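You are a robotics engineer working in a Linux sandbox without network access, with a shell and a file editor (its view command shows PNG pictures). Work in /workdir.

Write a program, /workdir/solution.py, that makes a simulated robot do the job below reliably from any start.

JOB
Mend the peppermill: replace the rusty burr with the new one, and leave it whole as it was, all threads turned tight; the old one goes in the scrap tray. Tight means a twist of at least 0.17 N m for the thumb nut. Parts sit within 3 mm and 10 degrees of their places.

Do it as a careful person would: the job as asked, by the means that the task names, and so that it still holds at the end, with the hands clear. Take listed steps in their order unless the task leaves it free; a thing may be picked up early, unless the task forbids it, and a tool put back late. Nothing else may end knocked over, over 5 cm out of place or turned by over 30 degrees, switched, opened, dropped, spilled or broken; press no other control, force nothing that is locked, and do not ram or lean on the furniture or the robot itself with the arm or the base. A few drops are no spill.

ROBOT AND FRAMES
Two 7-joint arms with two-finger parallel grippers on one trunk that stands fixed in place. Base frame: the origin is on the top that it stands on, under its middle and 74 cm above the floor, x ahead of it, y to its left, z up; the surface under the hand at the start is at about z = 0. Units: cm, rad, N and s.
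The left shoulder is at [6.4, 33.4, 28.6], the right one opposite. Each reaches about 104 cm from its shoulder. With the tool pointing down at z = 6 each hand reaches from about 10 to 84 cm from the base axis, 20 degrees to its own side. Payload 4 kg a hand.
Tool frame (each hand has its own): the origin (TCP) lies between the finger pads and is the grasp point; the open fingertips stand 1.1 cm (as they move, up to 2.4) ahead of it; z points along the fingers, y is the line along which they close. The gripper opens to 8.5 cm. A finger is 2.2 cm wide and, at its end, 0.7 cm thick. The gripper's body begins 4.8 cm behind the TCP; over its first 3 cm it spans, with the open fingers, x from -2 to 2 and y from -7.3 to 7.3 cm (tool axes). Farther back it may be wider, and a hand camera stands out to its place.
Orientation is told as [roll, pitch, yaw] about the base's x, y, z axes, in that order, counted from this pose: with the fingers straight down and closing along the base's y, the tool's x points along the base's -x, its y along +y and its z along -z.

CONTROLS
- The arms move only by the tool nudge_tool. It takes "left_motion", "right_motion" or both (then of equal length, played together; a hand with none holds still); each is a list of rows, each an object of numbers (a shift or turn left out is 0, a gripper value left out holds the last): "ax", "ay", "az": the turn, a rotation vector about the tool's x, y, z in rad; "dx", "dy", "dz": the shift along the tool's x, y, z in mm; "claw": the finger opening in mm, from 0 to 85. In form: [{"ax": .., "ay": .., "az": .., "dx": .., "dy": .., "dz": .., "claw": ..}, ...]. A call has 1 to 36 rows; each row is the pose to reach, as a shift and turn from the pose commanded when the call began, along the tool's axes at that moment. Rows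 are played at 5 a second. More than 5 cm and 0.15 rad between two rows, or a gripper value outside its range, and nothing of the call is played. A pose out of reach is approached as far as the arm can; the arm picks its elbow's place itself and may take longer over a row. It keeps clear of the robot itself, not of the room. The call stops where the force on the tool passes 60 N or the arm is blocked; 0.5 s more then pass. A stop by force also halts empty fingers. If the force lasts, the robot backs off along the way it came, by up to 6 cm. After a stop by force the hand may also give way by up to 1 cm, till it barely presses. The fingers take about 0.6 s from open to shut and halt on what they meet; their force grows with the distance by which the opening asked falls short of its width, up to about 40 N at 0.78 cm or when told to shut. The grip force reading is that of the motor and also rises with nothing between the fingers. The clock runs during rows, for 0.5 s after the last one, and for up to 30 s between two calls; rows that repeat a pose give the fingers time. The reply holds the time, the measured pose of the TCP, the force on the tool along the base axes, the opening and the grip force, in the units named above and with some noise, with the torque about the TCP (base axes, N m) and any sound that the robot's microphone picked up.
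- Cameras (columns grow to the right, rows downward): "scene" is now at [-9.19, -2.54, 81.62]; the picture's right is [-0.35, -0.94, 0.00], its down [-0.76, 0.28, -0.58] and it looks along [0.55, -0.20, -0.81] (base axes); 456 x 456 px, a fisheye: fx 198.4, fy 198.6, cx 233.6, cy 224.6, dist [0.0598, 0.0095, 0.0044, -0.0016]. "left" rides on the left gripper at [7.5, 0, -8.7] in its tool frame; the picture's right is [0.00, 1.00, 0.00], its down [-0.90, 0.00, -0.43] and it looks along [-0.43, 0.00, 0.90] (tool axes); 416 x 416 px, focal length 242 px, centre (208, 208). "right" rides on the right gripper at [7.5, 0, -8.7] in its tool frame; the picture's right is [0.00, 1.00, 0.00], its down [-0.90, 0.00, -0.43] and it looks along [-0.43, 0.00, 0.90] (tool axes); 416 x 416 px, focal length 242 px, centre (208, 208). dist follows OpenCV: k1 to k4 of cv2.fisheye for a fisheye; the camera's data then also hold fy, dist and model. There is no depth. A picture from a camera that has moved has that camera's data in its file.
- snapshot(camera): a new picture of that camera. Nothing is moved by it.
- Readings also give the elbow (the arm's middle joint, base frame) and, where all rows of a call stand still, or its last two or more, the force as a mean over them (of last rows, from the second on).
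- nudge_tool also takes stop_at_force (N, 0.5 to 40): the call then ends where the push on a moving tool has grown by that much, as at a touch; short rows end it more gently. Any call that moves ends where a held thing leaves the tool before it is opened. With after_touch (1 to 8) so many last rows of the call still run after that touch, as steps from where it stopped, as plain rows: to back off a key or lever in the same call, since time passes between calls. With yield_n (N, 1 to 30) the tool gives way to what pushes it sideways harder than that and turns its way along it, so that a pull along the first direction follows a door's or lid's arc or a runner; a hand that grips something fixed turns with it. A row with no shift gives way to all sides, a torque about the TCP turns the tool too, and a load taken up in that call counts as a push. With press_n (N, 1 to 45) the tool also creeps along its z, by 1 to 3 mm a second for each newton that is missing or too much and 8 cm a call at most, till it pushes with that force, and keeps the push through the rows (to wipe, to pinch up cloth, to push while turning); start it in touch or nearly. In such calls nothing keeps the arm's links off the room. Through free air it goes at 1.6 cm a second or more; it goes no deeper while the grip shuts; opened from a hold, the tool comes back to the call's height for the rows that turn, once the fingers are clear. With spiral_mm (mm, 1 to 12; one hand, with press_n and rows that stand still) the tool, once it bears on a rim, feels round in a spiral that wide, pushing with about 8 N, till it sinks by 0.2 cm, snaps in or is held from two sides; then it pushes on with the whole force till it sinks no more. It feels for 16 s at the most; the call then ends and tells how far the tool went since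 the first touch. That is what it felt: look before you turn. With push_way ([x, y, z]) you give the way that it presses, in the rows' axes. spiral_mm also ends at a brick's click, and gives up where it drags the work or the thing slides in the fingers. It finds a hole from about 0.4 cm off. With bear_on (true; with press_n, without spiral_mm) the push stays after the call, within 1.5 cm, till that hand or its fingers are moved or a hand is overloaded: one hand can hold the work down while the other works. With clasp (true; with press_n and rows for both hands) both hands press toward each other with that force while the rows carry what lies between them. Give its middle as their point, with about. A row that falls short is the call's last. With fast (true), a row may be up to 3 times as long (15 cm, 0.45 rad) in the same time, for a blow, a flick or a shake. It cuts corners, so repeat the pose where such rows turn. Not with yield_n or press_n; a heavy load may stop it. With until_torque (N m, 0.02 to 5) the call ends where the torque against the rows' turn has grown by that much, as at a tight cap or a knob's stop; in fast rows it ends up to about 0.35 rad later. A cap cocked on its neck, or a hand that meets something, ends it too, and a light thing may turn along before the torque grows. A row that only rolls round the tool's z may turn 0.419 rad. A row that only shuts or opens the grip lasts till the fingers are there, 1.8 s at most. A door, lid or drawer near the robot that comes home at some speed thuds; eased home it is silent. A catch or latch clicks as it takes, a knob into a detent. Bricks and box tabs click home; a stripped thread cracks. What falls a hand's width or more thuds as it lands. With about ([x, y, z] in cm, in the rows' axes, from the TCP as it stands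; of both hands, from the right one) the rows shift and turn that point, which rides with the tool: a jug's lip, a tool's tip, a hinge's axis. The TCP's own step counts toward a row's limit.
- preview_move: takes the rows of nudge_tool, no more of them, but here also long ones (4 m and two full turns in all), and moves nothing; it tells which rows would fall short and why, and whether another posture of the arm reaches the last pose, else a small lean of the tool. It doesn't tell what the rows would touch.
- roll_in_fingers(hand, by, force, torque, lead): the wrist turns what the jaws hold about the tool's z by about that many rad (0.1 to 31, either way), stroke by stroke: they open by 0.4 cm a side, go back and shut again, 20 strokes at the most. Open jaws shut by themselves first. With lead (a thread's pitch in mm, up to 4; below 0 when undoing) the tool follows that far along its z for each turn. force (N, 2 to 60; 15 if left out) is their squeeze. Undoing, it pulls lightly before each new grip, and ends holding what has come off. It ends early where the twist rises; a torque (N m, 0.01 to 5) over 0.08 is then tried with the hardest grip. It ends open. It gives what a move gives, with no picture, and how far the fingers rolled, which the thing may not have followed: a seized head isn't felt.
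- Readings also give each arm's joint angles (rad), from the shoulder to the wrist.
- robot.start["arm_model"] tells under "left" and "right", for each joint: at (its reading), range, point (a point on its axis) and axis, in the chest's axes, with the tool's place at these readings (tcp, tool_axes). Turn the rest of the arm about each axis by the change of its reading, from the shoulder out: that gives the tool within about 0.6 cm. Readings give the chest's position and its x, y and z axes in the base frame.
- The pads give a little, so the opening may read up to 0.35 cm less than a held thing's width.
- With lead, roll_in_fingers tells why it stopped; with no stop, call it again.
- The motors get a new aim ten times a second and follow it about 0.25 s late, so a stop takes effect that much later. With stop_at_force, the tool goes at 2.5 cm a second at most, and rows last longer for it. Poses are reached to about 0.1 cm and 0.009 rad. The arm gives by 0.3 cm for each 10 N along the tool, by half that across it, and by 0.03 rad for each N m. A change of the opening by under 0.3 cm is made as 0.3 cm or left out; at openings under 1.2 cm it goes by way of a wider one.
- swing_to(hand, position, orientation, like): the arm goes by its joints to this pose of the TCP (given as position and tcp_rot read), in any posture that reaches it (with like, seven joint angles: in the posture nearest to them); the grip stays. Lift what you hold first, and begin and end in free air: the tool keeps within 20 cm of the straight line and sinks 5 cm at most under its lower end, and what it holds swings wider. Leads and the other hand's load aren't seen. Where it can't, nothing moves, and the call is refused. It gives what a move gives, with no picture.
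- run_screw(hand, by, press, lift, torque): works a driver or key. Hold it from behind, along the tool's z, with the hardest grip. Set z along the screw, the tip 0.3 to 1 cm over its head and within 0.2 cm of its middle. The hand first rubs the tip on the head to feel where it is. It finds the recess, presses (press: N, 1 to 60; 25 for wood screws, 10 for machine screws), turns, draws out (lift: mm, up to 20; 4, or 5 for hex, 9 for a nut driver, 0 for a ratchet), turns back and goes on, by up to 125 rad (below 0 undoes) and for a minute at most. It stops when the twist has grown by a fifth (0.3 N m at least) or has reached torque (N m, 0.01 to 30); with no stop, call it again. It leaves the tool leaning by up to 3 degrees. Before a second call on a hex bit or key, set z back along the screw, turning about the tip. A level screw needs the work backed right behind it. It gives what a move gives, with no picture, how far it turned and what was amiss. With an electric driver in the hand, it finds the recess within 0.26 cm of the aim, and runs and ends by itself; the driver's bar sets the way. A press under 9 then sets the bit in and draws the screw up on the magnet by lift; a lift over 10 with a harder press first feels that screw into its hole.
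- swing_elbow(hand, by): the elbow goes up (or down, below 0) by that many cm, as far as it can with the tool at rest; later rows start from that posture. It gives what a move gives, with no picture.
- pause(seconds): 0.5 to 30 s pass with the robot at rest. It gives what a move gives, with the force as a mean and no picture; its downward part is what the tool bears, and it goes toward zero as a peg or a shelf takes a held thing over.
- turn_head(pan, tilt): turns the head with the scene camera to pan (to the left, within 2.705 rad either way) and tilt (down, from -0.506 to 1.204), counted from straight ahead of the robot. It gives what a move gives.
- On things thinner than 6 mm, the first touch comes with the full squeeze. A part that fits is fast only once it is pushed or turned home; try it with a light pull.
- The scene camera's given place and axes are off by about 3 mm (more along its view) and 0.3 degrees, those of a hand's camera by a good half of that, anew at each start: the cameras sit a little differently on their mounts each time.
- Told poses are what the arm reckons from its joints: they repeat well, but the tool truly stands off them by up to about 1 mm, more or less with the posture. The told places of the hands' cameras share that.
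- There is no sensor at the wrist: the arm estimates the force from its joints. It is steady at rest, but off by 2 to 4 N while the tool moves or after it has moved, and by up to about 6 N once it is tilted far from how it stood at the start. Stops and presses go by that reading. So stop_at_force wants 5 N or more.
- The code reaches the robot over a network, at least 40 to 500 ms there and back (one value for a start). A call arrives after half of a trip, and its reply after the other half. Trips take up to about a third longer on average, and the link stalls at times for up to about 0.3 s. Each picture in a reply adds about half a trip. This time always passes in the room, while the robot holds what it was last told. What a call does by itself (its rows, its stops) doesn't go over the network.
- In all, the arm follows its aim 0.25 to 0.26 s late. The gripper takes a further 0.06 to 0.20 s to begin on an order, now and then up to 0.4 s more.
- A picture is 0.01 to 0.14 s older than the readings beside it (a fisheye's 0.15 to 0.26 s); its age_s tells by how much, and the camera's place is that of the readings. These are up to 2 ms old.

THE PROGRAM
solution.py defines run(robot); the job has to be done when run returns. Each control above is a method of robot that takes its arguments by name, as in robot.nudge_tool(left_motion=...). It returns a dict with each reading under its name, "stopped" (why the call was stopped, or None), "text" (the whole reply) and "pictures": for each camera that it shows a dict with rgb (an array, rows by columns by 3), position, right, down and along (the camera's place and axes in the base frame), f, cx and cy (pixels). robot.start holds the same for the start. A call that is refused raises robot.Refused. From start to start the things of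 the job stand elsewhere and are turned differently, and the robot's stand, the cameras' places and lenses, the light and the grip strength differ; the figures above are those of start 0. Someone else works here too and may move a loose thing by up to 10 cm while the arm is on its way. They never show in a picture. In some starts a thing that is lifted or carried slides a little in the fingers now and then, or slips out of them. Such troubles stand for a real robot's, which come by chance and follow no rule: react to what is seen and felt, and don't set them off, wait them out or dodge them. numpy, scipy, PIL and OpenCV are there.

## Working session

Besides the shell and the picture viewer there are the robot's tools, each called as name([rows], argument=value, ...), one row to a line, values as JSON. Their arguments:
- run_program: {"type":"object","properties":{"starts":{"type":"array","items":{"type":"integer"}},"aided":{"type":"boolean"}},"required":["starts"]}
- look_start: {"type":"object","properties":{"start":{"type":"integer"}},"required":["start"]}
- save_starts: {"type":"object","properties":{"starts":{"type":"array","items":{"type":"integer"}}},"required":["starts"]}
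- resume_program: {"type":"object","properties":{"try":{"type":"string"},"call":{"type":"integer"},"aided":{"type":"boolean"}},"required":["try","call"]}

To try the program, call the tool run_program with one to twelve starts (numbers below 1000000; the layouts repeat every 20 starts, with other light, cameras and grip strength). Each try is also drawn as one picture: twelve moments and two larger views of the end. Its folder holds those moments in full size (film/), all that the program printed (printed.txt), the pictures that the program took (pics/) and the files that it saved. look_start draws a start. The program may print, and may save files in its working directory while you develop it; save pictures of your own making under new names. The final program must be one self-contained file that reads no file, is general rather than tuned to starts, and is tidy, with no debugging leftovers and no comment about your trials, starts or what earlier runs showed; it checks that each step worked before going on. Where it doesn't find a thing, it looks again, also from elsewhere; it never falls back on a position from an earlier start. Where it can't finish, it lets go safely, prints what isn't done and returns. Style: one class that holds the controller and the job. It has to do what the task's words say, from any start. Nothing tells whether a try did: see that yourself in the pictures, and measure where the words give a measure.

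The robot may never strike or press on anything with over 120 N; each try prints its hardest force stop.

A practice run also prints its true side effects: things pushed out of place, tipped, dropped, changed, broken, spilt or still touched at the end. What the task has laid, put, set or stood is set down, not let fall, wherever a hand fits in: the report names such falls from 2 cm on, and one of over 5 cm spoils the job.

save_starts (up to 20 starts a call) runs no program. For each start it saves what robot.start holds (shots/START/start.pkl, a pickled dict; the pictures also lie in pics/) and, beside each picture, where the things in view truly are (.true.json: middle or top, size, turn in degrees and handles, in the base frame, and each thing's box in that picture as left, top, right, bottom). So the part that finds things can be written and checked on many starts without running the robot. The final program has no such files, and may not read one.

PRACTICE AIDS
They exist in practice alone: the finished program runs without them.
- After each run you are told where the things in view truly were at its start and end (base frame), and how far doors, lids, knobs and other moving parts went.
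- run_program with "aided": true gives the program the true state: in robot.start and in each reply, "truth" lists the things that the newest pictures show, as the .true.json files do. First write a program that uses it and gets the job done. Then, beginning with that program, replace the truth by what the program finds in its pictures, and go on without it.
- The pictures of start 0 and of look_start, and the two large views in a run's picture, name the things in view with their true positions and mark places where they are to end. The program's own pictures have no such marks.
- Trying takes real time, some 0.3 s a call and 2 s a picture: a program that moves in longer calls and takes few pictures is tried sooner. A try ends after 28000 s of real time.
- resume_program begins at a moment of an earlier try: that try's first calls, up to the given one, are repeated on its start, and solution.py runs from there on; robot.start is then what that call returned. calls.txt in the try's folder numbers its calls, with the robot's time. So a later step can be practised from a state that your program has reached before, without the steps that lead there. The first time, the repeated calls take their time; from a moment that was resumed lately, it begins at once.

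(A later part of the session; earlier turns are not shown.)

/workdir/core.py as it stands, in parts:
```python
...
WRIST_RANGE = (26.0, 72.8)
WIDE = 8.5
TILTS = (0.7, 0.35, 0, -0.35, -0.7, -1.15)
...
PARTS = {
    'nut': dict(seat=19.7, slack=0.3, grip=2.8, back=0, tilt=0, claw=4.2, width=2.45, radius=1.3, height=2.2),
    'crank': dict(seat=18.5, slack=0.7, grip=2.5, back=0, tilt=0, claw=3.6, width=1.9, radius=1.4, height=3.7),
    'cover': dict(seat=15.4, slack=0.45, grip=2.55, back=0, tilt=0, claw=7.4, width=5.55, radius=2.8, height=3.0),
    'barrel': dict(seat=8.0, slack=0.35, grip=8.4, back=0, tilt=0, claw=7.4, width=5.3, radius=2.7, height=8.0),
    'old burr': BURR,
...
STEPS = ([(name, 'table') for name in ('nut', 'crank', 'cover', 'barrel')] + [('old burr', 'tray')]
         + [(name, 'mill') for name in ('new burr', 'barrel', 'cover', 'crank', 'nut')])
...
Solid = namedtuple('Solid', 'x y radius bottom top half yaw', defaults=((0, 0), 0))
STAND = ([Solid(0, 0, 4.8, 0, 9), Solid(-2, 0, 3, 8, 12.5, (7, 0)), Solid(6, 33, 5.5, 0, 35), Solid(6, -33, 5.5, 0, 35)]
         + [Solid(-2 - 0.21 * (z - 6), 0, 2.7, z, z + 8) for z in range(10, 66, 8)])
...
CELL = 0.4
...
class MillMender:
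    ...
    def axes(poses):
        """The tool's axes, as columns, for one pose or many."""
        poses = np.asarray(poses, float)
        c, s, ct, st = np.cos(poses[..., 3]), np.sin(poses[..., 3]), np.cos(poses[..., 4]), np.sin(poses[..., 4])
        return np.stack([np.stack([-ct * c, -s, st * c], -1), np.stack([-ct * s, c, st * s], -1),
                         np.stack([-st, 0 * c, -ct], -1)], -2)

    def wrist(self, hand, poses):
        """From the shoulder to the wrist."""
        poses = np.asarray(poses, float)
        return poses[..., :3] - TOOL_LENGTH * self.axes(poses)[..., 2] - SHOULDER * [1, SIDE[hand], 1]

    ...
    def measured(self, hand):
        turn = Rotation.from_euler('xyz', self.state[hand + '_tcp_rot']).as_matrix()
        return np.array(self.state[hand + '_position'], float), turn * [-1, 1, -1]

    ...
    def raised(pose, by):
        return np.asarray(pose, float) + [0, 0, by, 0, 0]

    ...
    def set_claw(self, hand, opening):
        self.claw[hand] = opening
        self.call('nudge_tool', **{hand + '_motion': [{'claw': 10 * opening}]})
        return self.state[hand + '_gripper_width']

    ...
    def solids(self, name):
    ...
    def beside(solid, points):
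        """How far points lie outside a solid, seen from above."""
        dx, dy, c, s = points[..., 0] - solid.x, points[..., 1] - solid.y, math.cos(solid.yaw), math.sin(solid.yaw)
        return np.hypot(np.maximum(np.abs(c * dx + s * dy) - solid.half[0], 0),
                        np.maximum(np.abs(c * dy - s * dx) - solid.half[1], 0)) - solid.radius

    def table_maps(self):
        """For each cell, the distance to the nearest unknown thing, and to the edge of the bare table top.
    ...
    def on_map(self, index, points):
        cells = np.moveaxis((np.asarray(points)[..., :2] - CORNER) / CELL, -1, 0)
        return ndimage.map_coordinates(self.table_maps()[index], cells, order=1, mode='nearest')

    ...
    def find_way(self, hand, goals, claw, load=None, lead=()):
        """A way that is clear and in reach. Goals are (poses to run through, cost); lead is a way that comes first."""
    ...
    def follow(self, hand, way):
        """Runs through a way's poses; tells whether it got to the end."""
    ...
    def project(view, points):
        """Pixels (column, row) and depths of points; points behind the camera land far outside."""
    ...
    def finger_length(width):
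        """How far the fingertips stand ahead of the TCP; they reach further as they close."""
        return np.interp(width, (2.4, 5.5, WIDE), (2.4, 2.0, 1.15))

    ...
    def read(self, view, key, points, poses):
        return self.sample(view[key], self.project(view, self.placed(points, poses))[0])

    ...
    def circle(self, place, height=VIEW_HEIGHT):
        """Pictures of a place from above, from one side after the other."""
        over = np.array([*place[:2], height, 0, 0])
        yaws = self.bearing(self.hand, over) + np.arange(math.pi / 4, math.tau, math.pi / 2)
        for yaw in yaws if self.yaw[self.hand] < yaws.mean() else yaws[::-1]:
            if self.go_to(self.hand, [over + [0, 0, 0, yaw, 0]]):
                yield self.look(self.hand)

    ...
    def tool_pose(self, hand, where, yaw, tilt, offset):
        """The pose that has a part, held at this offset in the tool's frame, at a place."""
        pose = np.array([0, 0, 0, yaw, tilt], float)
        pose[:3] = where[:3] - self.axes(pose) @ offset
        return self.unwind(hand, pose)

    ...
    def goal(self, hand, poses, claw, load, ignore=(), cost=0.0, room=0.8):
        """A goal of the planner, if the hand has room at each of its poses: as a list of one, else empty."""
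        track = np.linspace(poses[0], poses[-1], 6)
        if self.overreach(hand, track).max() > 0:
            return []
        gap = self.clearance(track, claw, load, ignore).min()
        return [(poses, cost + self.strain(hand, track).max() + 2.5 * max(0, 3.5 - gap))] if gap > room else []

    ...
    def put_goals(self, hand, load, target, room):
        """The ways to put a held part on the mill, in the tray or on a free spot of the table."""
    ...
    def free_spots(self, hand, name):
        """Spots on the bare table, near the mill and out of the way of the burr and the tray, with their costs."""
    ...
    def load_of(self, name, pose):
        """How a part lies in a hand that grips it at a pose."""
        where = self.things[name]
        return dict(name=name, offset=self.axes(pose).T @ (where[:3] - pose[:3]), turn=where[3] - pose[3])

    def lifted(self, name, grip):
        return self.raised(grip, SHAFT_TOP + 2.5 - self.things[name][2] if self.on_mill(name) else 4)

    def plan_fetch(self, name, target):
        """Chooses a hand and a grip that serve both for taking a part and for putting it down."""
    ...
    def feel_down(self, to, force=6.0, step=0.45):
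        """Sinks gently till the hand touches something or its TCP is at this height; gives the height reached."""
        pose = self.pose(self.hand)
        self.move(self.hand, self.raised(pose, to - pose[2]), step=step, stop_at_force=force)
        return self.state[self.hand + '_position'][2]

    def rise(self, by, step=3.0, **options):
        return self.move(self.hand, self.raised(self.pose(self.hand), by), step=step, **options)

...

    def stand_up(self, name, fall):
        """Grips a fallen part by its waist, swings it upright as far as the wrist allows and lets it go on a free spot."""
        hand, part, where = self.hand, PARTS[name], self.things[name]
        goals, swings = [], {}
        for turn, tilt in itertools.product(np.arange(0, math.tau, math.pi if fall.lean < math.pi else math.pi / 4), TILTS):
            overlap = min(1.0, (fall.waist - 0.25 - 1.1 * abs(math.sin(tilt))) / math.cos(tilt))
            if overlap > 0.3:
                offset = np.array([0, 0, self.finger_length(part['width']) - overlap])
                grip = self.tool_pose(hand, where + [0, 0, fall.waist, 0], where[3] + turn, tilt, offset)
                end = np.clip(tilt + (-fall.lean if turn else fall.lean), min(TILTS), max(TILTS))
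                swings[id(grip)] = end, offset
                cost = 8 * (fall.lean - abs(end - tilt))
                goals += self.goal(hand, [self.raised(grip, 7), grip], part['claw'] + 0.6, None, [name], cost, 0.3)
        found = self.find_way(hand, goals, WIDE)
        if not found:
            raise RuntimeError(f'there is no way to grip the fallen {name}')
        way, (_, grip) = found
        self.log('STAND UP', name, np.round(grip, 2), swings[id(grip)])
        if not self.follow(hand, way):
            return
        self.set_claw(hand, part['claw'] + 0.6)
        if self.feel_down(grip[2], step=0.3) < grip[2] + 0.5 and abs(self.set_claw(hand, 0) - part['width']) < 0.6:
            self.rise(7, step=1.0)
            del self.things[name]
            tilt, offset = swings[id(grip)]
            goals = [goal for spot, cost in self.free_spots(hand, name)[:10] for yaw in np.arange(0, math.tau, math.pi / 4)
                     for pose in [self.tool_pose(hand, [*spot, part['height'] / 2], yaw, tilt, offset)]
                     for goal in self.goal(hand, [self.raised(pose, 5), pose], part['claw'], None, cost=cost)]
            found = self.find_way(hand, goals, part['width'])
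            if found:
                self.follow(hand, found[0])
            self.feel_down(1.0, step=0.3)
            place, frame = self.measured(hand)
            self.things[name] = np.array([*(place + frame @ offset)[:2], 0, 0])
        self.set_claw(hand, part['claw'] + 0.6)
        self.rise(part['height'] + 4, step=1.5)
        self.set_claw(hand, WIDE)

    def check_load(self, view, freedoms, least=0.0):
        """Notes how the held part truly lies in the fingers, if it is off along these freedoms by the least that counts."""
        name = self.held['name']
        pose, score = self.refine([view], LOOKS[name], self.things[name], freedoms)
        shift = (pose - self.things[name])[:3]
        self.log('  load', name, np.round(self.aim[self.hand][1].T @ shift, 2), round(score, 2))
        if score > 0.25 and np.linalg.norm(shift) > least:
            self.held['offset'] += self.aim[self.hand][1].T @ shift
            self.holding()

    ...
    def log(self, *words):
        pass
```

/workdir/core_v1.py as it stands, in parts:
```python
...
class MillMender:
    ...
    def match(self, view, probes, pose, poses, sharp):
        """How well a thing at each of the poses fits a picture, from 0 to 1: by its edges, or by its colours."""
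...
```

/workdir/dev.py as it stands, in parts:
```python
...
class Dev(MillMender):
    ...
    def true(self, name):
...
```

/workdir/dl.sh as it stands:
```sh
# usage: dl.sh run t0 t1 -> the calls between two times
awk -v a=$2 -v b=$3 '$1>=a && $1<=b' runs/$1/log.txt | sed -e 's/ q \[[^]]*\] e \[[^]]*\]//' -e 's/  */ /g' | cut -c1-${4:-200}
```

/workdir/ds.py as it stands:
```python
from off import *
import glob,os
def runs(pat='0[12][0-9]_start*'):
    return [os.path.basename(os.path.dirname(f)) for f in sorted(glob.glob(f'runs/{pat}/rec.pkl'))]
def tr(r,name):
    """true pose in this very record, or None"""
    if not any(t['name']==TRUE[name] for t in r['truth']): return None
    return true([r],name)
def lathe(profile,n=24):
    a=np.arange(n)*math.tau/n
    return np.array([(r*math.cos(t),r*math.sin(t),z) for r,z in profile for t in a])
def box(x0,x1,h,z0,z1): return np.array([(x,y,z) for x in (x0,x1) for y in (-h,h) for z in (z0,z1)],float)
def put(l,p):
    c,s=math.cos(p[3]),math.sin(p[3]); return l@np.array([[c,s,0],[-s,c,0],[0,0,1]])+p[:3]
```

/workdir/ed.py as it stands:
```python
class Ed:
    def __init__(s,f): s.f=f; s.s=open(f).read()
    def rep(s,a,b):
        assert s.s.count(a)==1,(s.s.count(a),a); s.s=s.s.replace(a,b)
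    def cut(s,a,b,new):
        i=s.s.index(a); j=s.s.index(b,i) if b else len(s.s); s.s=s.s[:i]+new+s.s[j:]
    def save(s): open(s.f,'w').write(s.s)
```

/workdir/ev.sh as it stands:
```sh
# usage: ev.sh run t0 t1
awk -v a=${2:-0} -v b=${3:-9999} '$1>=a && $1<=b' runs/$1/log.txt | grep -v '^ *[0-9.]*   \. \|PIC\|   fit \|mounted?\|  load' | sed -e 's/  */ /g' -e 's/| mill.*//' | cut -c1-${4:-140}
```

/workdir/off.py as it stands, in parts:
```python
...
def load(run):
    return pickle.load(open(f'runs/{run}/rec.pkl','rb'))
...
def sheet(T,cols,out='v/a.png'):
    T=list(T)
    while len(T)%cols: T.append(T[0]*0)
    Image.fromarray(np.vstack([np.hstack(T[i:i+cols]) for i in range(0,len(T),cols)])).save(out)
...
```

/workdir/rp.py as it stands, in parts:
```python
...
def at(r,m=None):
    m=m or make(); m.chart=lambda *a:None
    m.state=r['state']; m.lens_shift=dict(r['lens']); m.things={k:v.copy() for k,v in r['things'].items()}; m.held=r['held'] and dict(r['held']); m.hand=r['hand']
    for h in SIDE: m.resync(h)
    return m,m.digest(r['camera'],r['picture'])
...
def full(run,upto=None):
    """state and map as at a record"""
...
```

```bash
cd /workdir; for r in 037_start400 038_start413; do sh ev.sh $r 275 9999 190 | sed -e 's/np.float64//g' -e 's/array//g' | grep -v 'refused\|OVER\|SPOT\|SEARCH'; done; sh ev.sh 038_start413 440 500 200 | grep refused | head
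```

```text
 277.4 DROPPED nut
 304.9 INSPECT nut 4 (([ 63.11, -30.36, 0. , 2.43]), 1.57, (0.63)) [(0.46), (0.63), (0.52), (0.45)]
 304.9 INSPECTED nut 90 true [62.7, -30.2, 1.2] 86
 304.9 STAND UP nut [ 63.11 -30.36 2.64 5.57 0. ] ((-1.15), ([0. , 0. , 1.42354839]))
 357.0 INSPECT nut 4 (([ 50.81, -38.6 , 0. , 0. ]), 0, (0.64)) [(0.64), (0.56), (0.58), (0.42)]
 357.0 INSPECTED nut 0 true [50.6, -38.6, 1.1] 0
 384.1 DROPPED new burr
 412.4 DROPPED nut
 440.9 INSPECT nut 4 (([ 56.82, -34.72, 0. , 5.5 ]), 2.17, (0.62)) [(0.5), (0.53), (0.62), (0.46)]
 440.9 INSPECTED nut 124 true [56.9, -34.9, 1.2] 140
 440.9 STAND UP nut [ 57.67 -35.58 2.79 2.35 0.7 ] ((-1.15), ([0. , 0. , 1.88042378]))
 498.8 INSPECT nut 4 (([ 50.87, -39.06, 0. , -0.06]), 0, (0.64)) [(0.64), (0.55), (0.58), (0.43)]
 498.8 INSPECTED nut 0 true [50.7, -39.1, 1.1] 0
 526.1 DROPPED new burr
 561.3 INSPECT new burr 4 (([ 69.79, -21.43, 0. , 2.51]), 1.95, (0.41)) [(0.16), (0.41), (0.14)]
 561.3 INSPECTED new burr 112 true [68.9, -20.9, 1.3] 112
 561.3 STAND UP new burr [ 69.43 -21.17 2.94 5.65 0.35] ((-1.15), ([0. , 0. , 1.29032258]))
 616.5 DROPPED cover
 642.8 INSPECT cover 4 (([ 44.35, -33.26, 0. , -0.03]), 0, (0.71)) [(0.71), (0.32)]
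 642.8 INSPECTED cover 0 true [44.2, -33.3, 1.5] 0
 665.7 DROPPED crank
 702.1 DROPPED barrel
 282.4 DROPPED nut
 309.4 INSPECT nut 4 (([46.89, 50.07, 0. , -0.09]), 3.14, (0.58)) [(0.43), (0.46), (0.53), (0.58)]
 309.4 INSPECTED nut 180 true [46.9, 50.1, 1.1] 180
 309.4 STAND UP nut [47.3 50.41 2.88 3.83 0.35] ((-1.15), ([0. , 0. , 1.57085852]))
 363.5 INSPECT nut 4 (([45.97, 52.88, 0. , 4.66]), 1.57, (0.63)) [(0.46), (0.63), (0.56), (0.44)]
 363.5 INSPECTED nut 90 true [46.0, 52.6, 1.2] 90
 363.5 STAND UP nut [45.9 51.56 2.79 4.66 -0.7 ] ((0.7), ([0. , 0. , 2.05183012]))
 413.5 INSPECT nut 4 (([61.7 , 55.29, 0. , -0.1 ]), 0, (0.63)) [(0.63), (0.54), (0.57), (0.39)]
 413.5 INSPECTED nut 0 true [61.7, 55.4, 1.1] 0
 441.9 DROPPED new burr
 481.1 INSPECT new burr 4 (([36.96, 45.64, 0. , 4.59]), 1.95, (0.47)) [(0.19), (0.47), (0.15)]
 481.1 INSPECTED new burr 112 true [36.9, 44.9, 1.3] 112
 507.1 DROPPED nut
 540.6 INSPECT nut 4 (([43.04, 33.21, 0. , 2.18]), 2.17, (0.62)) [(0.49), (0.53), (0.62), (0.49)]
 540.6 INSPECTED nut 124 true [42.9, 33.5, 1.1] 153
 540.6 STAND UP nut [42.72 33.67 2.88 2.18 -0.35] ((0.7), ([0. , 0. , 1.62291581]))
 596.9 INSPECT nut 4 (([42.03, 30.47, 0. , 4.82]), 2.17, (0.59)) [(0.49), (0.53), (0.59), (0.46)]
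 596.9 INSPECTED nut 124 true [42.1, 30.3, 1.1] 153
 596.9 STAND UP nut [41.97 31.02 2.88 1.68 -0.35] ((-1.15), ([0. , 0. , 1.62291581]))
 651.7 INSPECT nut 4 (([41.85, 30.52, 0. , 4.75]), 2.17, (0.59)) [(0.48), (0.54), (0.59), (0.46)]
 651.7 INSPECTED nut 124 true [41.9, 30.4, 1.1] 153
 651.7 STAND UP nut [41.83 31.08 2.88 1.6 -0.35] ((-1.15), ([0. , 0. , 1.62291581]))
 705.3 INSPECT nut 4 (([41.94, 30.51, 0. , 4.78]), 2.17, (0.57)) [(0.46), (0.51), (0.57), (0.45)]
 705.3 INSPECTED nut 124 true [42.0, 30.4, 1.1] 153
 705.3 STAND UP nut [41.9 31.06 2.88 1.64 -0.35] ((-1.15), ([0. , 0. , 1.62291581]))
 759.2 INSPECT nut 4 (([41.75, 30.48, 0. , 4.82]), 2.17, (0.58)) [(0.46), (0.53), (0.58), (0.44)]
 759.2 INSPECTED nut 124 true [41.8, 30.4, 1.1] 153
 759.2 STAND UP nut [41.69 31.03 2.88 1.68 -0.35] ((-1.15), ([0. , 0. , 1.62291581]))
 813.0 INSPECT nut 4 (([41.58, 30.48, 0. , 4.75]), 2.17, (0.58)) [(0.47), (0.53), (0.58), (0.45)]
 813.0 INSPECTED nut 124 true [41.6, 30.3, 1.1] 153
 813.0 STAND UP nut [41.56 31.03 2.88 1.61 -0.35] ((-1.15), ([0. , 0. , 1.62291581]))
 917.6 INSPECT new burr 4 (([36.99, 45.63, 0. , 4.58]), 1.95, (0.49)) [(0.19), (0.49), (0.14)]
 917.6 INSPECTED new burr 112 true [36.9, 44.9, 1.3] 112
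 944.2 DROPPED cover
1031.5 DROPPED crank
1086.7 DROPPED barrel
```

```bash
cd /workdir; cat > e6.py <<'E'
from ed import Ed
e=Ed('core.py')
e.cut('''    def stand_up(self, name, fall):''','''    def check_load(self, view''','''    def stand_up(self, name, fall):
        """Grips a fallen part by its waist, swings it upright as far as the wrist allows and lets it go on a free spot."""
        hand, part, where = self.hand, PARTS[name], self.things[name]
        claw, goals, swings = part['claw'] + 0.6, [], {}
        for turn, tilt in itertools.product(np.arange(0, math.tau, math.pi if fall.lean < math.pi else math.pi / 4), TILTS):
            overlap = min(1.0, (fall.waist - 0.25 - 1.1 * abs(math.sin(tilt))) / math.cos(tilt))
            if overlap > 0.3:
                offset = np.array([0, 0, self.finger_length(part['width']) - overlap])
                grip = self.tool_pose(hand, where + [0, 0, fall.waist, 0], where[3] + turn, tilt, offset)
                end = np.clip(tilt + (-fall.lean if turn else fall.lean), min(TILTS), max(TILTS))
                swings[tuple(grip)] = end, offset
                goals += self.goal(hand, [self.raised(grip, 7), grip], claw, None, [name], 8 * (fall.lean - abs(end - tilt)), -0.6)
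        found = self.find_way(hand, goals, WIDE)
        if not found:
            raise RuntimeError(f'there is no way to grip the fallen {name}')
        way, (_, grip) = found
        self.log('STAND UP', name, np.round(grip, 2), swings[tuple(grip)])
        if not self.follow(hand, way):
            return
        self.set_claw(hand, claw)
        if self.feel_down(grip[2], step=0.3) < grip[2] + 0.5 and abs(self.set_claw(hand, 0) - part['width']) < 0.6:
            self.rise(7, step=1.0)
            self.blocked.append(Solid(*self.things.pop(name)[:2], 3, 0, 0))
            self.swing_down(name, *swings[tuple(grip)])
        self.set_claw(hand, claw)
        self.rise(part['height'] + 4, step=1.5)
        self.set_claw(hand, WIDE)

    def swing_down(self, name, tilt, offset):
        """Brings a part that is held at an offset down on a roomy spot, with the tool at this tilt."""
        hand, part, goals = self.hand, PARTS[name], []
        for (spot, cost), yaw in itertools.product(self.free_spots(hand, name), np.arange(0, math.tau, math.pi / 4)):
            pose = self.tool_pose(hand, [*spot, part['height'] / 2], yaw, tilt, offset)
            cost += 0.3 * max(20 - self.on_map(0, [spot])[0], 0)
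            goals += self.goal(hand, [self.raised(pose, 5), pose], part['claw'], None, cost=cost)
        found = self.find_way(hand, goals, part['width'])
        if found:
            self.follow(hand, found[0])
        self.feel_down(1.0, step=0.3)
        place, frame = self.measured(hand)
        self.things[name] = np.array([*(place + frame @ offset)[:2], 0, 0])

''')
e.save()
E
python3 e6.py; sh ev.sh 038_start413 940 1031 200 | grep -v refused | head; sh dl.sh 038_start413 944 1012 | grep 'fit cover' | sort -k10 -n -r | head -5; python3 - <<'E'
from rp import *
recs=[r for r in load('038_start413') if 944<r['t']<1012]
T=[]
for r in recs[:12]:
    m,v=at(r); im=v['rgb'].copy(); p=m.project(v,np.array([84,53.2,1.5]))[0]; cv2.circle(im,tuple(p.astype(int).tolist()),25,(0,255,0),1); T.append(cv2.resize(im,(300,300)))
print([np.round(r['tcp'][0]).tolist() for r in recs])
sheet(T,4)
E
```

```text
 944.2 DROPPED cover
 944.2 SEARCH cover
1013.2 SPOT crank True [58.07 49.21 0. 2.35] err [-0.06 -0.06 0. -0.08] tilt 0 
1021.9 OVER table True [in hand [0.06, 0.12, -0.04] tilt 0] 
1008.6 fit cover 3.14 [42.85 29.64 0. 0. ] 4 0.03 0.01
1008.6 fit cover 3.14 [42.55 33.76 0. 0. ] 4 0.01 0.0
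1008.6 fit cover 3.14 [39.95 30.71 0. 0. ] 4 0.05 0.01
1008.6 fit cover 0 [43.05 30.94 0. 0. ] 4 0.05 0.02
1008.6 fit cover 0 [42. 31.88 0. 0. ] 4 0.04 0.01
[[55.0, 36.0, 32.0], [55.0, 36.0, 32.0], [55.0, 36.0, 32.0], [55.0, 36.0, 32.0], [55.0, 54.0, 32.0], [55.0, 54.0, 32.0], [55.0, 54.0, 32.0], [55.0, 54.0, 32.0], [55.0, 18.0, 32.0], [55.0, 18.0, 32.0], [55.0, 18.0, 32.0], [55.0, 18.0, 32.0], [37.0, 36.0, 32.0], [37.0, 36.0, 32.0], [37.0, 36.0, 32.0], [37.0, 36.0, 32.0]]
```

View /workdir/v/a.png

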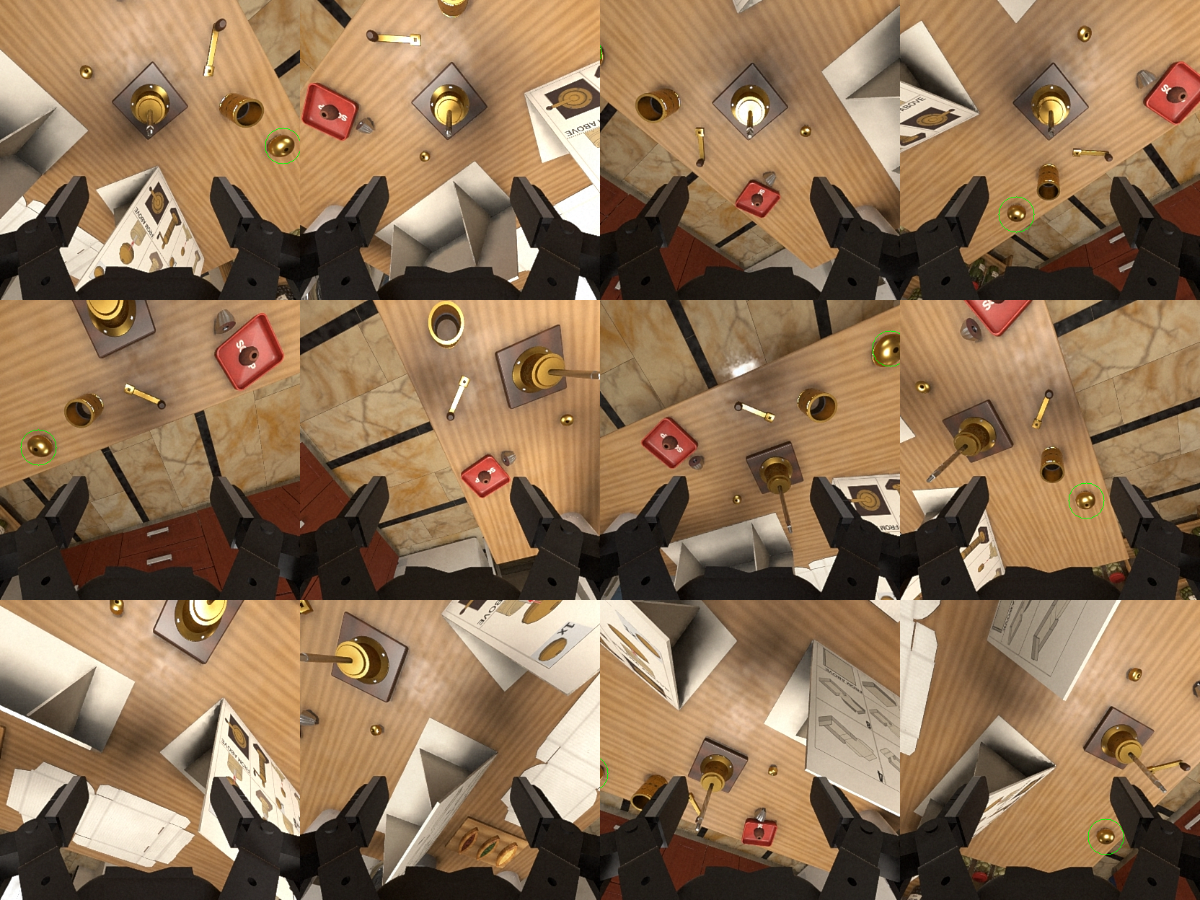

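```bash
cd /workdir; python3 - <<'E'
import glob,re,numpy as np
for f in sorted(glob.glob('runs/02[4-8]*/log.txt')+glob.glob('runs/035*/log.txt')):
    L=open(f).read().split('\n'); last={}; lost=set()
    for l in L:
        mm=re.match(r'\s*([\d.]+) (SPOT|SEARCHED|FOUND) ([a-z ]+?) (True |False )?\[([^\]]*)\]',l)
        if 'LOST' in l: lost.add(l.split('LOST ')[1])
        if mm:
            p=np.array(mm[5].split(),float); n=mm[3]
            if mm[2]=='SEARCHED' and n in last and n not in lost:
                a=last[n]; d=lambda q:round(min(np.hypot(q[0]-6,q[1]-33),np.hypot(q[0]-6,q[1]+33)))
                print(f[5:17],mm[1],n,a[:3].round(),'->',p[:3].round(),'moved',np.linalg.norm((p-a)[:2]).round(1),'reach',d(a),d(p))
            if mm[2]=='SEARCHED': lost.discard(n)
            last[n]=p
E
```

```text
024_start216 644.1 nut [ 50. -21.  20.] -> [ 38. -13.   0.] moved 14.7 reach 46 37
024_start216 992.8 nut [ 50. -21.  20.] -> [ 53. -12.   0.] moved 9.3 reach 46 51
027_start300 175.6 crank [ 50. -21.  18.] -> [ 50. -21.  18.] moved 0.1 reach 46 46
027_start300 327.0 barrel [ 50. -40.   0.] -> [ 51. -33.   0.] moved 6.7 reach 44 45
027_start304 235.4 crank [ 64. -16.  -0.] -> [ 64. -16.   0.] moved 0.2 reach 61 60
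027_start304 474.6 crank [ 64. -16.   0.] -> [ 64. -16.   0.] moved 0.0 reach 60 60
027_start304 553.3 crank [ 64. -16.   0.] -> [ 64. -16.   0.] moved 0.0 reach 60 60
027_start304 628.4 crank [ 64. -16.   0.] -> [ 64. -16.   0.] moved 0.1 reach 60 60
027_start306 169.1 crank [ 55. -16.  18.] -> [ 55. -16.  18.] moved 0.1 reach 52 52
027_start309 269.3 new burr [23. 42.  0.] -> [23. 43.  0.] moved 0.4 reach 19 19
027_start309 281.4 new burr [23. 43.  0.] -> [23. 43.  0.] moved 0.0 reach 19 19
027_start309 293.5 new burr [23. 43.  0.] -> [23. 43.  0.] moved 0.0 reach 19 19
027_start309 305.8 new burr [23. 43.  0.] -> [23. 43.  0.] moved 0.0 reach 19 19
027_start309 318.0 new burr [23. 43.  0.] -> [23. 43.  0.] moved 0.0 reach 19 19
027_start309 330.4 new burr [23. 43.  0.] -> [23. 43.  0.] moved 0.0 reach 19 19
027_start309 342.5 new burr [23. 43.  0.] -> [23. 43.  0.] moved 0.0 reach 19 19
027_start309 354.8 new burr [23. 43.  0.] -> [23. 43.  0.] moved 0.0 reach 19 19
028_start401 339.7 barrel [59. 10.  0.] -> [62. 14.  0.] moved 5.6 reach 58 60
028_start417 301.0 new burr [ 3. 10.  0.] -> [ 5. 15.  0.] moved 5.6 reach 23 18
035_start318 577.5 cover [12. 22.  0.] -> [12. 22.  0.] moved 0.0 reach 13 13
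```

```bash
cd /workdir; cat > e7.py <<'E'
from ed import Ed
e=Ed('core.py')
e.rep('''        """Pictures of a place from above, from one side after the other."""
        over = np.array([*place[:2], height, 0, 0])
''','''        """Pictures of a place from above, or from as near as the arm reaches, from one side after the other."""
        over = np.array([*place[:2], height, 0, 0])
        arm = self.wrist(self.hand, over)
        over[:2] -= arm[:2] * max(0, 1 - math.sqrt((WRIST_RANGE[1] - 1) ** 2 - arm[2] ** 2) / np.linalg.norm(arm[:2]))
''')
e.save()
E
python3 e7.py; wc -l sim.py kin.py; cat sim.py kin.py | head -150; ls shots | tr '\n' ' '; python3 - <<'E'
import json,glob,numpy as np
for s in range(20):
    K={}
    for f in glob.glob(f'shots/{s}/pics/*.true.json'):
        d=json.load(open(f)); d=d if isinstance(d,list) else d.get('things',[])
        for t in d: K[(t['name'],tuple(np.round(t.get('centre',t.get('top'))[:2]))if t['name']=='leaflet' else 0)]=t
    g=lambda n:[ (np.round(t.get('centre',t.get('top'))[:2]).astype(int).tolist(),int(t['yaw'])) for (k,_),t in K.items() if k==n]
    print(s,'mill',g('mill barrel'),'burr',[x[0] for x in g('new burr')],'tray',[x[0] for x in g('mill scrap') or g('scrap tray')],'leaf',g('leaflet'))
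E
```

```text
  29 sim.py
  37 kin.py
  66 total
# kinematic dry run of the planner on recorded survey pictures
import sys, time, pickle, numpy as np, math
import solution as S
from solution import *
import off
class Fake:
    Refused=ValueError
    def __init__(s,k):
        s.start=pickle.load(open(f'shots/{k}/start.pkl','rb')); s.st={k:v for k,v in s.start.items() if k!='pictures'}; s.n=0
    def preview_move(s,**k): s.n+=1; return {'text':'ok'}
for run in sys.argv[1:]:
    recs=off.load(run); f=Fake(int(run.split('start')[1])); m=MillMender(f)
    for r in recs:
        if r['tag'] in ('start','mill'): m.digest(r['camera'],r['picture'])
    for n in ('mill','tray','new burr'): m.things[n]=off.true(recs[:12],n)
    mill=m.things['mill']
    for n in ('nut','crank','cover','barrel','old burr'): m.things[n]=np.array([*mill[:2],PARTS[n]['seat'],mill[3]])
    m.hand='left' if mill[1]>10 else 'right'; m.park=lambda h:None
    print(run)
    for name,target in [(n,'table') for n in ('nut','crank','cover','barrel')]+[('old burr','tray')]+[(n,'mill') for n in ('new burr','barrel','cover','crank','nut')]:
        t0=time.time(); p=m.plan_fetch(name,target)
        if not p: print('  no plan',name); break
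        way,grip=p; h=m.hand; load=m.load_of(name,grip); L=m.lifted(name,grip); m.aim[h]=(L[:3],m.axes(L)); m.yaw[h]=L[3]; m.held=load
        way2,(hv,pose)=m.find_way(h,m.put_goals(h,load,target),PARTS[name]['width'],load)
        m.things[name]=np.array([*(pose[:3]+m.axes(pose)@load['offset']),pose[3]+load['turn']]); m.held=None; m.nut_fast=False
        L=m.raised(pose,7 if target!='mill' else 28-pose[2]); m.aim[h]=(L[:3],m.axes(L)); m.yaw[h]=L[3]
        print('  ',name,h,np.round(grip,1),np.round(pose,1),'%.1fs'%(time.time()-t0))
        if name=='barrel' and target=='table': globals().setdefault('T',[]).append(off.draw(m))
off.sheet(T,4)
L1,L2,L3=42.08,31.43,30.95
QMAX=np.array([3.054,2.199,3.054,2.531,3.054,2.042,3.054])
def zyz(R,s):
    b=s*np.arccos(np.clip(R[...,2,2],-1,1))
    return np.arctan2(s*R[...,1,2],s*R[...,0,2]), b, np.arctan2(s*R[...,2,1],-s*R[...,2,0])
def ik(h,p,R,phi):
    """all postures for swivel angles phi: q (4,n,7), elbow (n,3), wrist"""
    sg=1 if h=='left' else -1
    S=np.array([6,33*sg,28.58]); W=np.array(p)-L3*R[:,2]
    d=np.linalg.norm(W-S); n=(W-S)/d
    c=(d*d-L1*L1-L2*L2)/(2*L1*L2)
    if abs(c)>=1: return None
    t4=np.arccos(c); a=(L1*L1-L2*L2+d*d)/(2*d); r=np.sqrt(L1*L1-a*a)
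    u=np.array([0,0,1.])-n*n[2]; u/=np.linalg.norm(u); v=np.cross(n,u)
    E=S+a*n+r*(np.cos(phi)[:,None]*u+np.sin(phi)[:,None]*v)
    z3=(E-S)/L1; f=(W-E)/L2; y3=np.cross(z3,f); y3/=np.linalg.norm(y3,axis=1)[:,None]
    R3=np.stack([np.cross(y3,z3),y3,z3],-1); R4=np.stack([np.cross(y3,f),y3,f],-1)
    Rw=np.swapaxes(R4,1,2)@(R@np.diag([-1,-1,1.]))
    Q=[]
    for s1 in (1,-1):
        for s2 in (1,-1):
            a1,a2,a3=zyz(R3,s1); a5,a6,a7=zyz(Rw,s2)
            Q.append(np.stack([-sg*a1,a2,sg*a3,np.full_like(a1,t4),sg*a5,a6,sg*a7],-1))
    return np.array(Q),E,W
def best_q(b,h,p,R):
    phi=np.linspace(-1.2,1.2,49)
    Q,E,W=ik(h,p,R,phi)
    m=(QMAX-np.abs(Q)).min(-1)
    cur=np.array(b.last[h+'_joint angles'])
    sc=np.minimum(m,0.5)*10-0.3*np.abs(Q-cur).sum(-1)-np.abs(phi)
    i=np.unravel_index(sc.argmax(),sc.shape)
    return [float(x) for x in Q[i]]
def tip(w): return 1.01+math.sqrt(5.715**2-(w/2-0.53)**2)-4.34
def burr_pose(c,yaw,t,back=0.5,clear=0.15):
    R=tilt(yaw,t); f=np.array([math.cos(yaw),math.sin(yaw),0])
    corner=np.array(c,float)-back*f+[0,0,clear]
    return corner-R@np.array([1.1,0,tip(3.3)]),R
0 1 10 11 12 13 14 15 16 17 18 19 2 3 4 5 6 7 8 9 0 mill [([50, -21], 0)] burr [[63, -22]] tray [[82, -15]] leaf [([30, 6], -8)]
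1 mill [([55, 36], 180)] burr [[45, 45]] tray [[32, 35]] leaf [([29, 11], 0)]
2 mill [([55, 36], 180)] burr [[50, 51]] tray [[38, 41]] leaf [([29, 11], 0)]
3 mill [([55, 36], -180)] burr [[23, 41]] tray [[37, 36]] leaf [([29, 11], 0)]
4 mill [([50, -21], 0)] burr [[59, -32]] tray [[80, -33]] leaf [([29, 4], -13)]
5 mill [([55, -16], 0)] burr [[69, -8]] tray [[89, -13]] leaf [([33, 6], 6), ([81, 9], 180)]
6 mill [([55, -16], 0)] burr [[65, -28]] tray [[82, -27]] leaf [([32, 9], -7)]
7 mill [([14, 5], -90)] burr [[13, -8]] tray [[6, -18]] leaf [([39, -21], 90), ([36, 31], -101)]
8 mill [([55, -16], 0)] burr [[71, -25]] tray [[86, -21]] leaf [([35, 10], -1)]
9 mill [([55, 36], 180)] burr [[22, 43]] tray [[31, 38]] leaf [([29, 11], 0)]
10 mill [([55, 36], 180)] burr [[34, 32]] tray [[36, 43]] leaf [([29, 11], 0)]
11 mill [([55, 36], -180)] burr [[45, 39]] tray [[28, 44]] leaf [([29, 11], 0)]
12 mill [([55, 36], 180)] burr [[38, 40]] tray [[35, 30]] leaf [([29, 11], 0)]
13 mill [([55, 36], 180)] burr [[41, 38]] tray [[34, 52]] leaf [([29, 11], 0)]
14 mill [([55, 36], 180)] burr [[44, 47]] tray [[35, 36]] leaf [([29, 11], 0)]
15 mill [([55, 36], 180)] burr [[42, 49]] tray [[24, 40]] leaf [([29, 11], 0)]
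16 mill [([50, -21], 0)] burr [[60, -16]] tray [[74, -19]] leaf [([30, 5], -12)]
17 mill [([14, 5], -90)] burr [[3, 10]] tray [[10, -13]] leaf [([39, -21], 90), ([41, 36], -94)]
18 mill [([14, 5], -90)] burr [[2, -22]] tray [[20, -10]] leaf [([37, 26], -74), ([39, -21], 90)]
19 mill [([55, -16], 0)] burr [[72, -35]] tray [[74, -23]] leaf [([33, 7], -2)]
```

```bash
cd /workdir; cat > sim2.py <<'E'
# dry run of the planner with random places for burr and tray
from rp import *
import sys, copy
run=sys.argv[1]; N=int(sys.argv[2])
recs=load(run); upto=[i for i,r in enumerate(recs) if r['tag'].startswith('spot')][0]
m0,v,_=full(run,upto); base={k:v.copy() for k,v in recs[upto]['things'].items()}
m0.things=base; m0.table_maps(); 
# the places of the real burr and tray count as bare table
D,B=m0.maps; bare=(B>0)
for n in ('tray','new burr'):
    bare|=(m0.beside(m0.solids(n)[0],m0.ground)<3)&(D>0)
m0.maps=[D,CELL*np.minimum(cv2.distanceTransform(bare.astype(np.uint8),cv2.DIST_L2,5),99)]
mill=base['mill']; rng=np.random.default_rng(1); bad=0
for k in range(N):
    m=copy.copy(m0); m.things={k:v.copy() for k,v in base.items() if k not in('tray','new burr')}; m.aim=dict(m0.aim); m.yaw=dict(m0.yaw); m.lens_shift={'left':0,'right':0}; m.park=lambda h:None; m.blocked=[]
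    for n,lo,r in (('tray',14,6.5),('new burr',-6,1.7)):
        while True:
            a,b=rng.uniform(lo,36),rng.uniform(-18,18); c,s=math.cos(mill[3]),math.sin(mill[3])
            p=mill[:2]+[c*a-s*b,s*a+c*b]
            if min(m.beside(x,p) for x in STAND[:4]+[y for t in m.things for y in m.solids(t)])>r+2.3 and m.on_map(0,[p])[0]>r+2 and m.on_map(1,[p])[0]>r-1: break
        m.things[n]=np.array([*p,0,rng.uniform(0,6.28)])
    info='burr %s tray %s'%(np.round(m.things['new burr'][:2]),np.round(m.things['tray'][:2])); hands=''
    for name,target in STEPS:
        p=m.plan_fetch(name,target)
        if not p: print(run,k,info,'NO PLAN',name,target,flush=True); bad+=1; break
        way,grip=p; h=m.hand; hands+=h[0]; ld=m.load_of(name,grip); L=m.lifted(name,grip); m.aim[h]=(L[:3],m.axes(L)); m.yaw[h]=L[3]; m.held=ld
        f=m.find_way(h,m.put_goals(h,ld,target,0.8),PARTS[name]['width'],ld) or m.find_way(h,m.put_goals(h,ld,target,-0.3),PARTS[name]['width'],ld)
        pose=f[1][1]
        m.things[name]=np.array([*(pose[:3]+m.axes(pose)@ld['offset']),pose[3]+ld['turn']]); m.held=None
        L=m.raised(pose,7+PARTS[name]['height']-pose[2] if target!='mill' else 27-pose[2]); m.aim[h]=(L[:3],m.axes(L)); m.yaw[h]=L[3]
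print(run,'bad',bad,'of',N)
E
export OMP_NUM_THREADS=1; (timeout 560 python3 sim2.py 035_start307 25 ; timeout 200 python3 sim2.py 028_start405 25) > o1.txt 2>&1 & (timeout 280 python3 sim2.py 035_start309 25; timeout 280 python3 sim2.py 035_start304 25) > o2.txt 2>&1; sleep 20; cat o1.txt o2.txt
```

```text
035_start307 bad 0 of 25
028_start405 bad 0 of 25
035_start309 bad 0 of 25
035_start304 bad 0 of 25
```

```bash
cd /workdir; export OMP_NUM_THREADS=1; (timeout 280 python3 sim2.py 035_start307 250 ; timeout 280 python3 sim2.py 028_start405 250) > o1.txt 2>&1 & (timeout 280 python3 sim2.py 035_start309 250; timeout 280 python3 sim2.py 035_start304 250) > o2.txt 2>&1; wait; cat o1.txt o2.txt
```

```text
035_start307 29 burr [29.  7.] tray [ 21. -18.] NO PLAN new burr mill
035_start307 91 burr [31.  4.] tray [  3. -16.] NO PLAN new burr mill
035_start307 127 burr [29.  5.] tray [ -1. -19.] NO PLAN new burr mill
```

```bash
cd /workdir; awk 'length>120 && !/self.log\(/ {print NR": "length": "$0}' core.py
```

```text
70: 122:     'nut': [(lathe((1.22, 1.35), (1.03, 1.7), (0.55, 2.05), (0.1, 2.2)), 'brass'), (lathe((1.15, 0), (1.2, 1.35)), None)],
88: 129:     'nut': [tipped([(lathe((0.35, 0)), None), (NUT_BODY, 'brass')], (0, 0, 0.8), lean) for lean in (math.pi / 2, 2.17, math.pi)],
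92: 139:     **{name: [tipped([(lathe((0.46, 0)), None), (lathe((1.68, 0)), None), (BURR_BODY, stuff)], (0, 0, 0.45), lean) for lean, stuff in ways]
93: 130:        for name, ways in (('old burr', ((1.95, 'rust'), (math.pi, 'rust'))), ('new burr', ((1.95, 'dull'), (math.pi, 'steel'))))},
279: 122:             self.maps = [CELL * np.minimum(cv2.distanceTransform(mask, cv2.DIST_L2, 5), 99) for mask in (1 - solid, bare)]
407: 121:         found = self.find_way(hand, [goal for pose in poses for goal in self.goal(hand, [pose], claw, load)], claw, load)
411: 128:         """Sets the hand upright, high over the table, and swings the arm back to its first posture if its wrist has flipped."""
452: 129:         corners = np.array([(x, y, z) for x in (-1.2, 1.2) for y, z in ((pad, tip), (pad + 1.1, tip), (pad, -2), (pad + 4, -2))])
476: 123:                     ground=np.maximum(ramp(np.abs(warm), 0.3, 0.18) * ramp(np.abs(hue), 0.13, 0.07), ramp(hue, 0.35, 0.5)))
498: 121:         """The convex outline of points in a picture: its corners' numbers and pixels, and its sides' outward normals."""
518: 126:         outlines = (self.outline(view, self.placed(lump, self.things[other])) for other in others for lump, _ in LOOKS[other])
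531: 131:         for lump, stuff in sorted(lumps, key=lambda item: (-round(item[0][:, 2].max(), 1), np.linalg.norm(item[0].mean(0) - eye))):
550: 132:         return np.vstack(edges), np.concatenate(directions), inside, around[self.in_sight(view, self.placed(around, pose), screens)]
570: 123:         return shown ** (1 / len(inside)) * (1 - spilt) * (0.15 + 0.85 * self.read(view, 'ground', around, poses).mean(-1))
577: 128:             poses = pose + np.array(list(itertools.product(np.linspace(-1, 1, 2 * count + 1), repeat=len(freedoms)))) @ freedoms
611: 122:             return cv2.GaussianBlur(image * wood, (0, 0), sigma) / np.maximum(cv2.GaussianBlur(wood, (0, 0), sigma), 1e-3)
615: 124:         for key, image in (('pale', lit & (warm < -0.27)), ('wood', wood), ('grain', grain), ('grain squared', grain ** 2)):
641: 121:         return 'tray' in self.things and self.beside(self.solids('tray')[0]._replace(half=(3, 3)), np.asarray(place)) < 0
667: 127:         return np.arange(0, math.tau, 0.3 if name == 'crank' else 0.6) if name == 'crank' or 0 < fall.lean < math.pi else [0.0]
707: 123:         return name in PARTS and any(self.beside(solid, pose) < 0.5 for other in self.things if other not in (name, 'tray')
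750: 126:         fits = [(self.fit(name, views, self.refine(views, self.lumps(name, fall), [*place[:3], turn], NEARBY)[0], fall), fall)
761: 127:         """Looks from more and more places till a thing is found, first from over where it was; gives the way that it rests."""
821: 131:         if not (self.locate('mill', views, TABLE_MIDDLE, 60) or self.locate('mill', self.survey(SECOND_SURVEY), TABLE_MIDDLE, 60)):
911: 122:                         options += self.goal(hand, [self.raised(pose, 4), pose], part['claw'] + 0.6, load, [], cost, room)
930: 137:         from_shoulder, from_other_arm = (np.linalg.norm(points - SHOULDER[:2] * [1, side], axis=1) for side in (SIDE[hand], -SIDE[hand]))
970: 121:                 if self.find_way(hand, self.put_goals(hand, load, target, room + 0.5), PARTS[name]['width'], load, lead):
990: 123:             self.things[name] = np.array([*(place + frame @ self.held['offset']), self.yaw[self.hand] + self.held['turn']])
1012: 125:         grip = self.grip_pose(hand, name, self.things[name], grip[3] + (name == 'crank') * (self.things[name] - expected)[3])
1044: 123:         """Grips a fallen part by its waist, swings it upright as far as the wrist allows and lets it go on a free spot."""
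1047: 124:         for turn, tilt in itertools.product(np.arange(0, math.tau, math.pi if fall.lean < math.pi else math.pi / 4), TILTS):
1054: 131:                 goals += self.goal(hand, [self.raised(grip, 7), grip], claw, None, [name], 8 * (fall.lean - abs(end - tilt)), -0.6)
1086: 124:         """Notes how the held part truly lies in the fingers, if it is off along these freedoms by the least that counts."""
1198: 126:         """Grips the thumb nut from two sides, so that it draws the hand onto its axis and the turning won't drag the mill."""
1280: 122:         return self.on_mill(name) and where[2] < PARTS[name]['seat'] + 0.1 and not askew and (name != 'nut' or self.tight)
```

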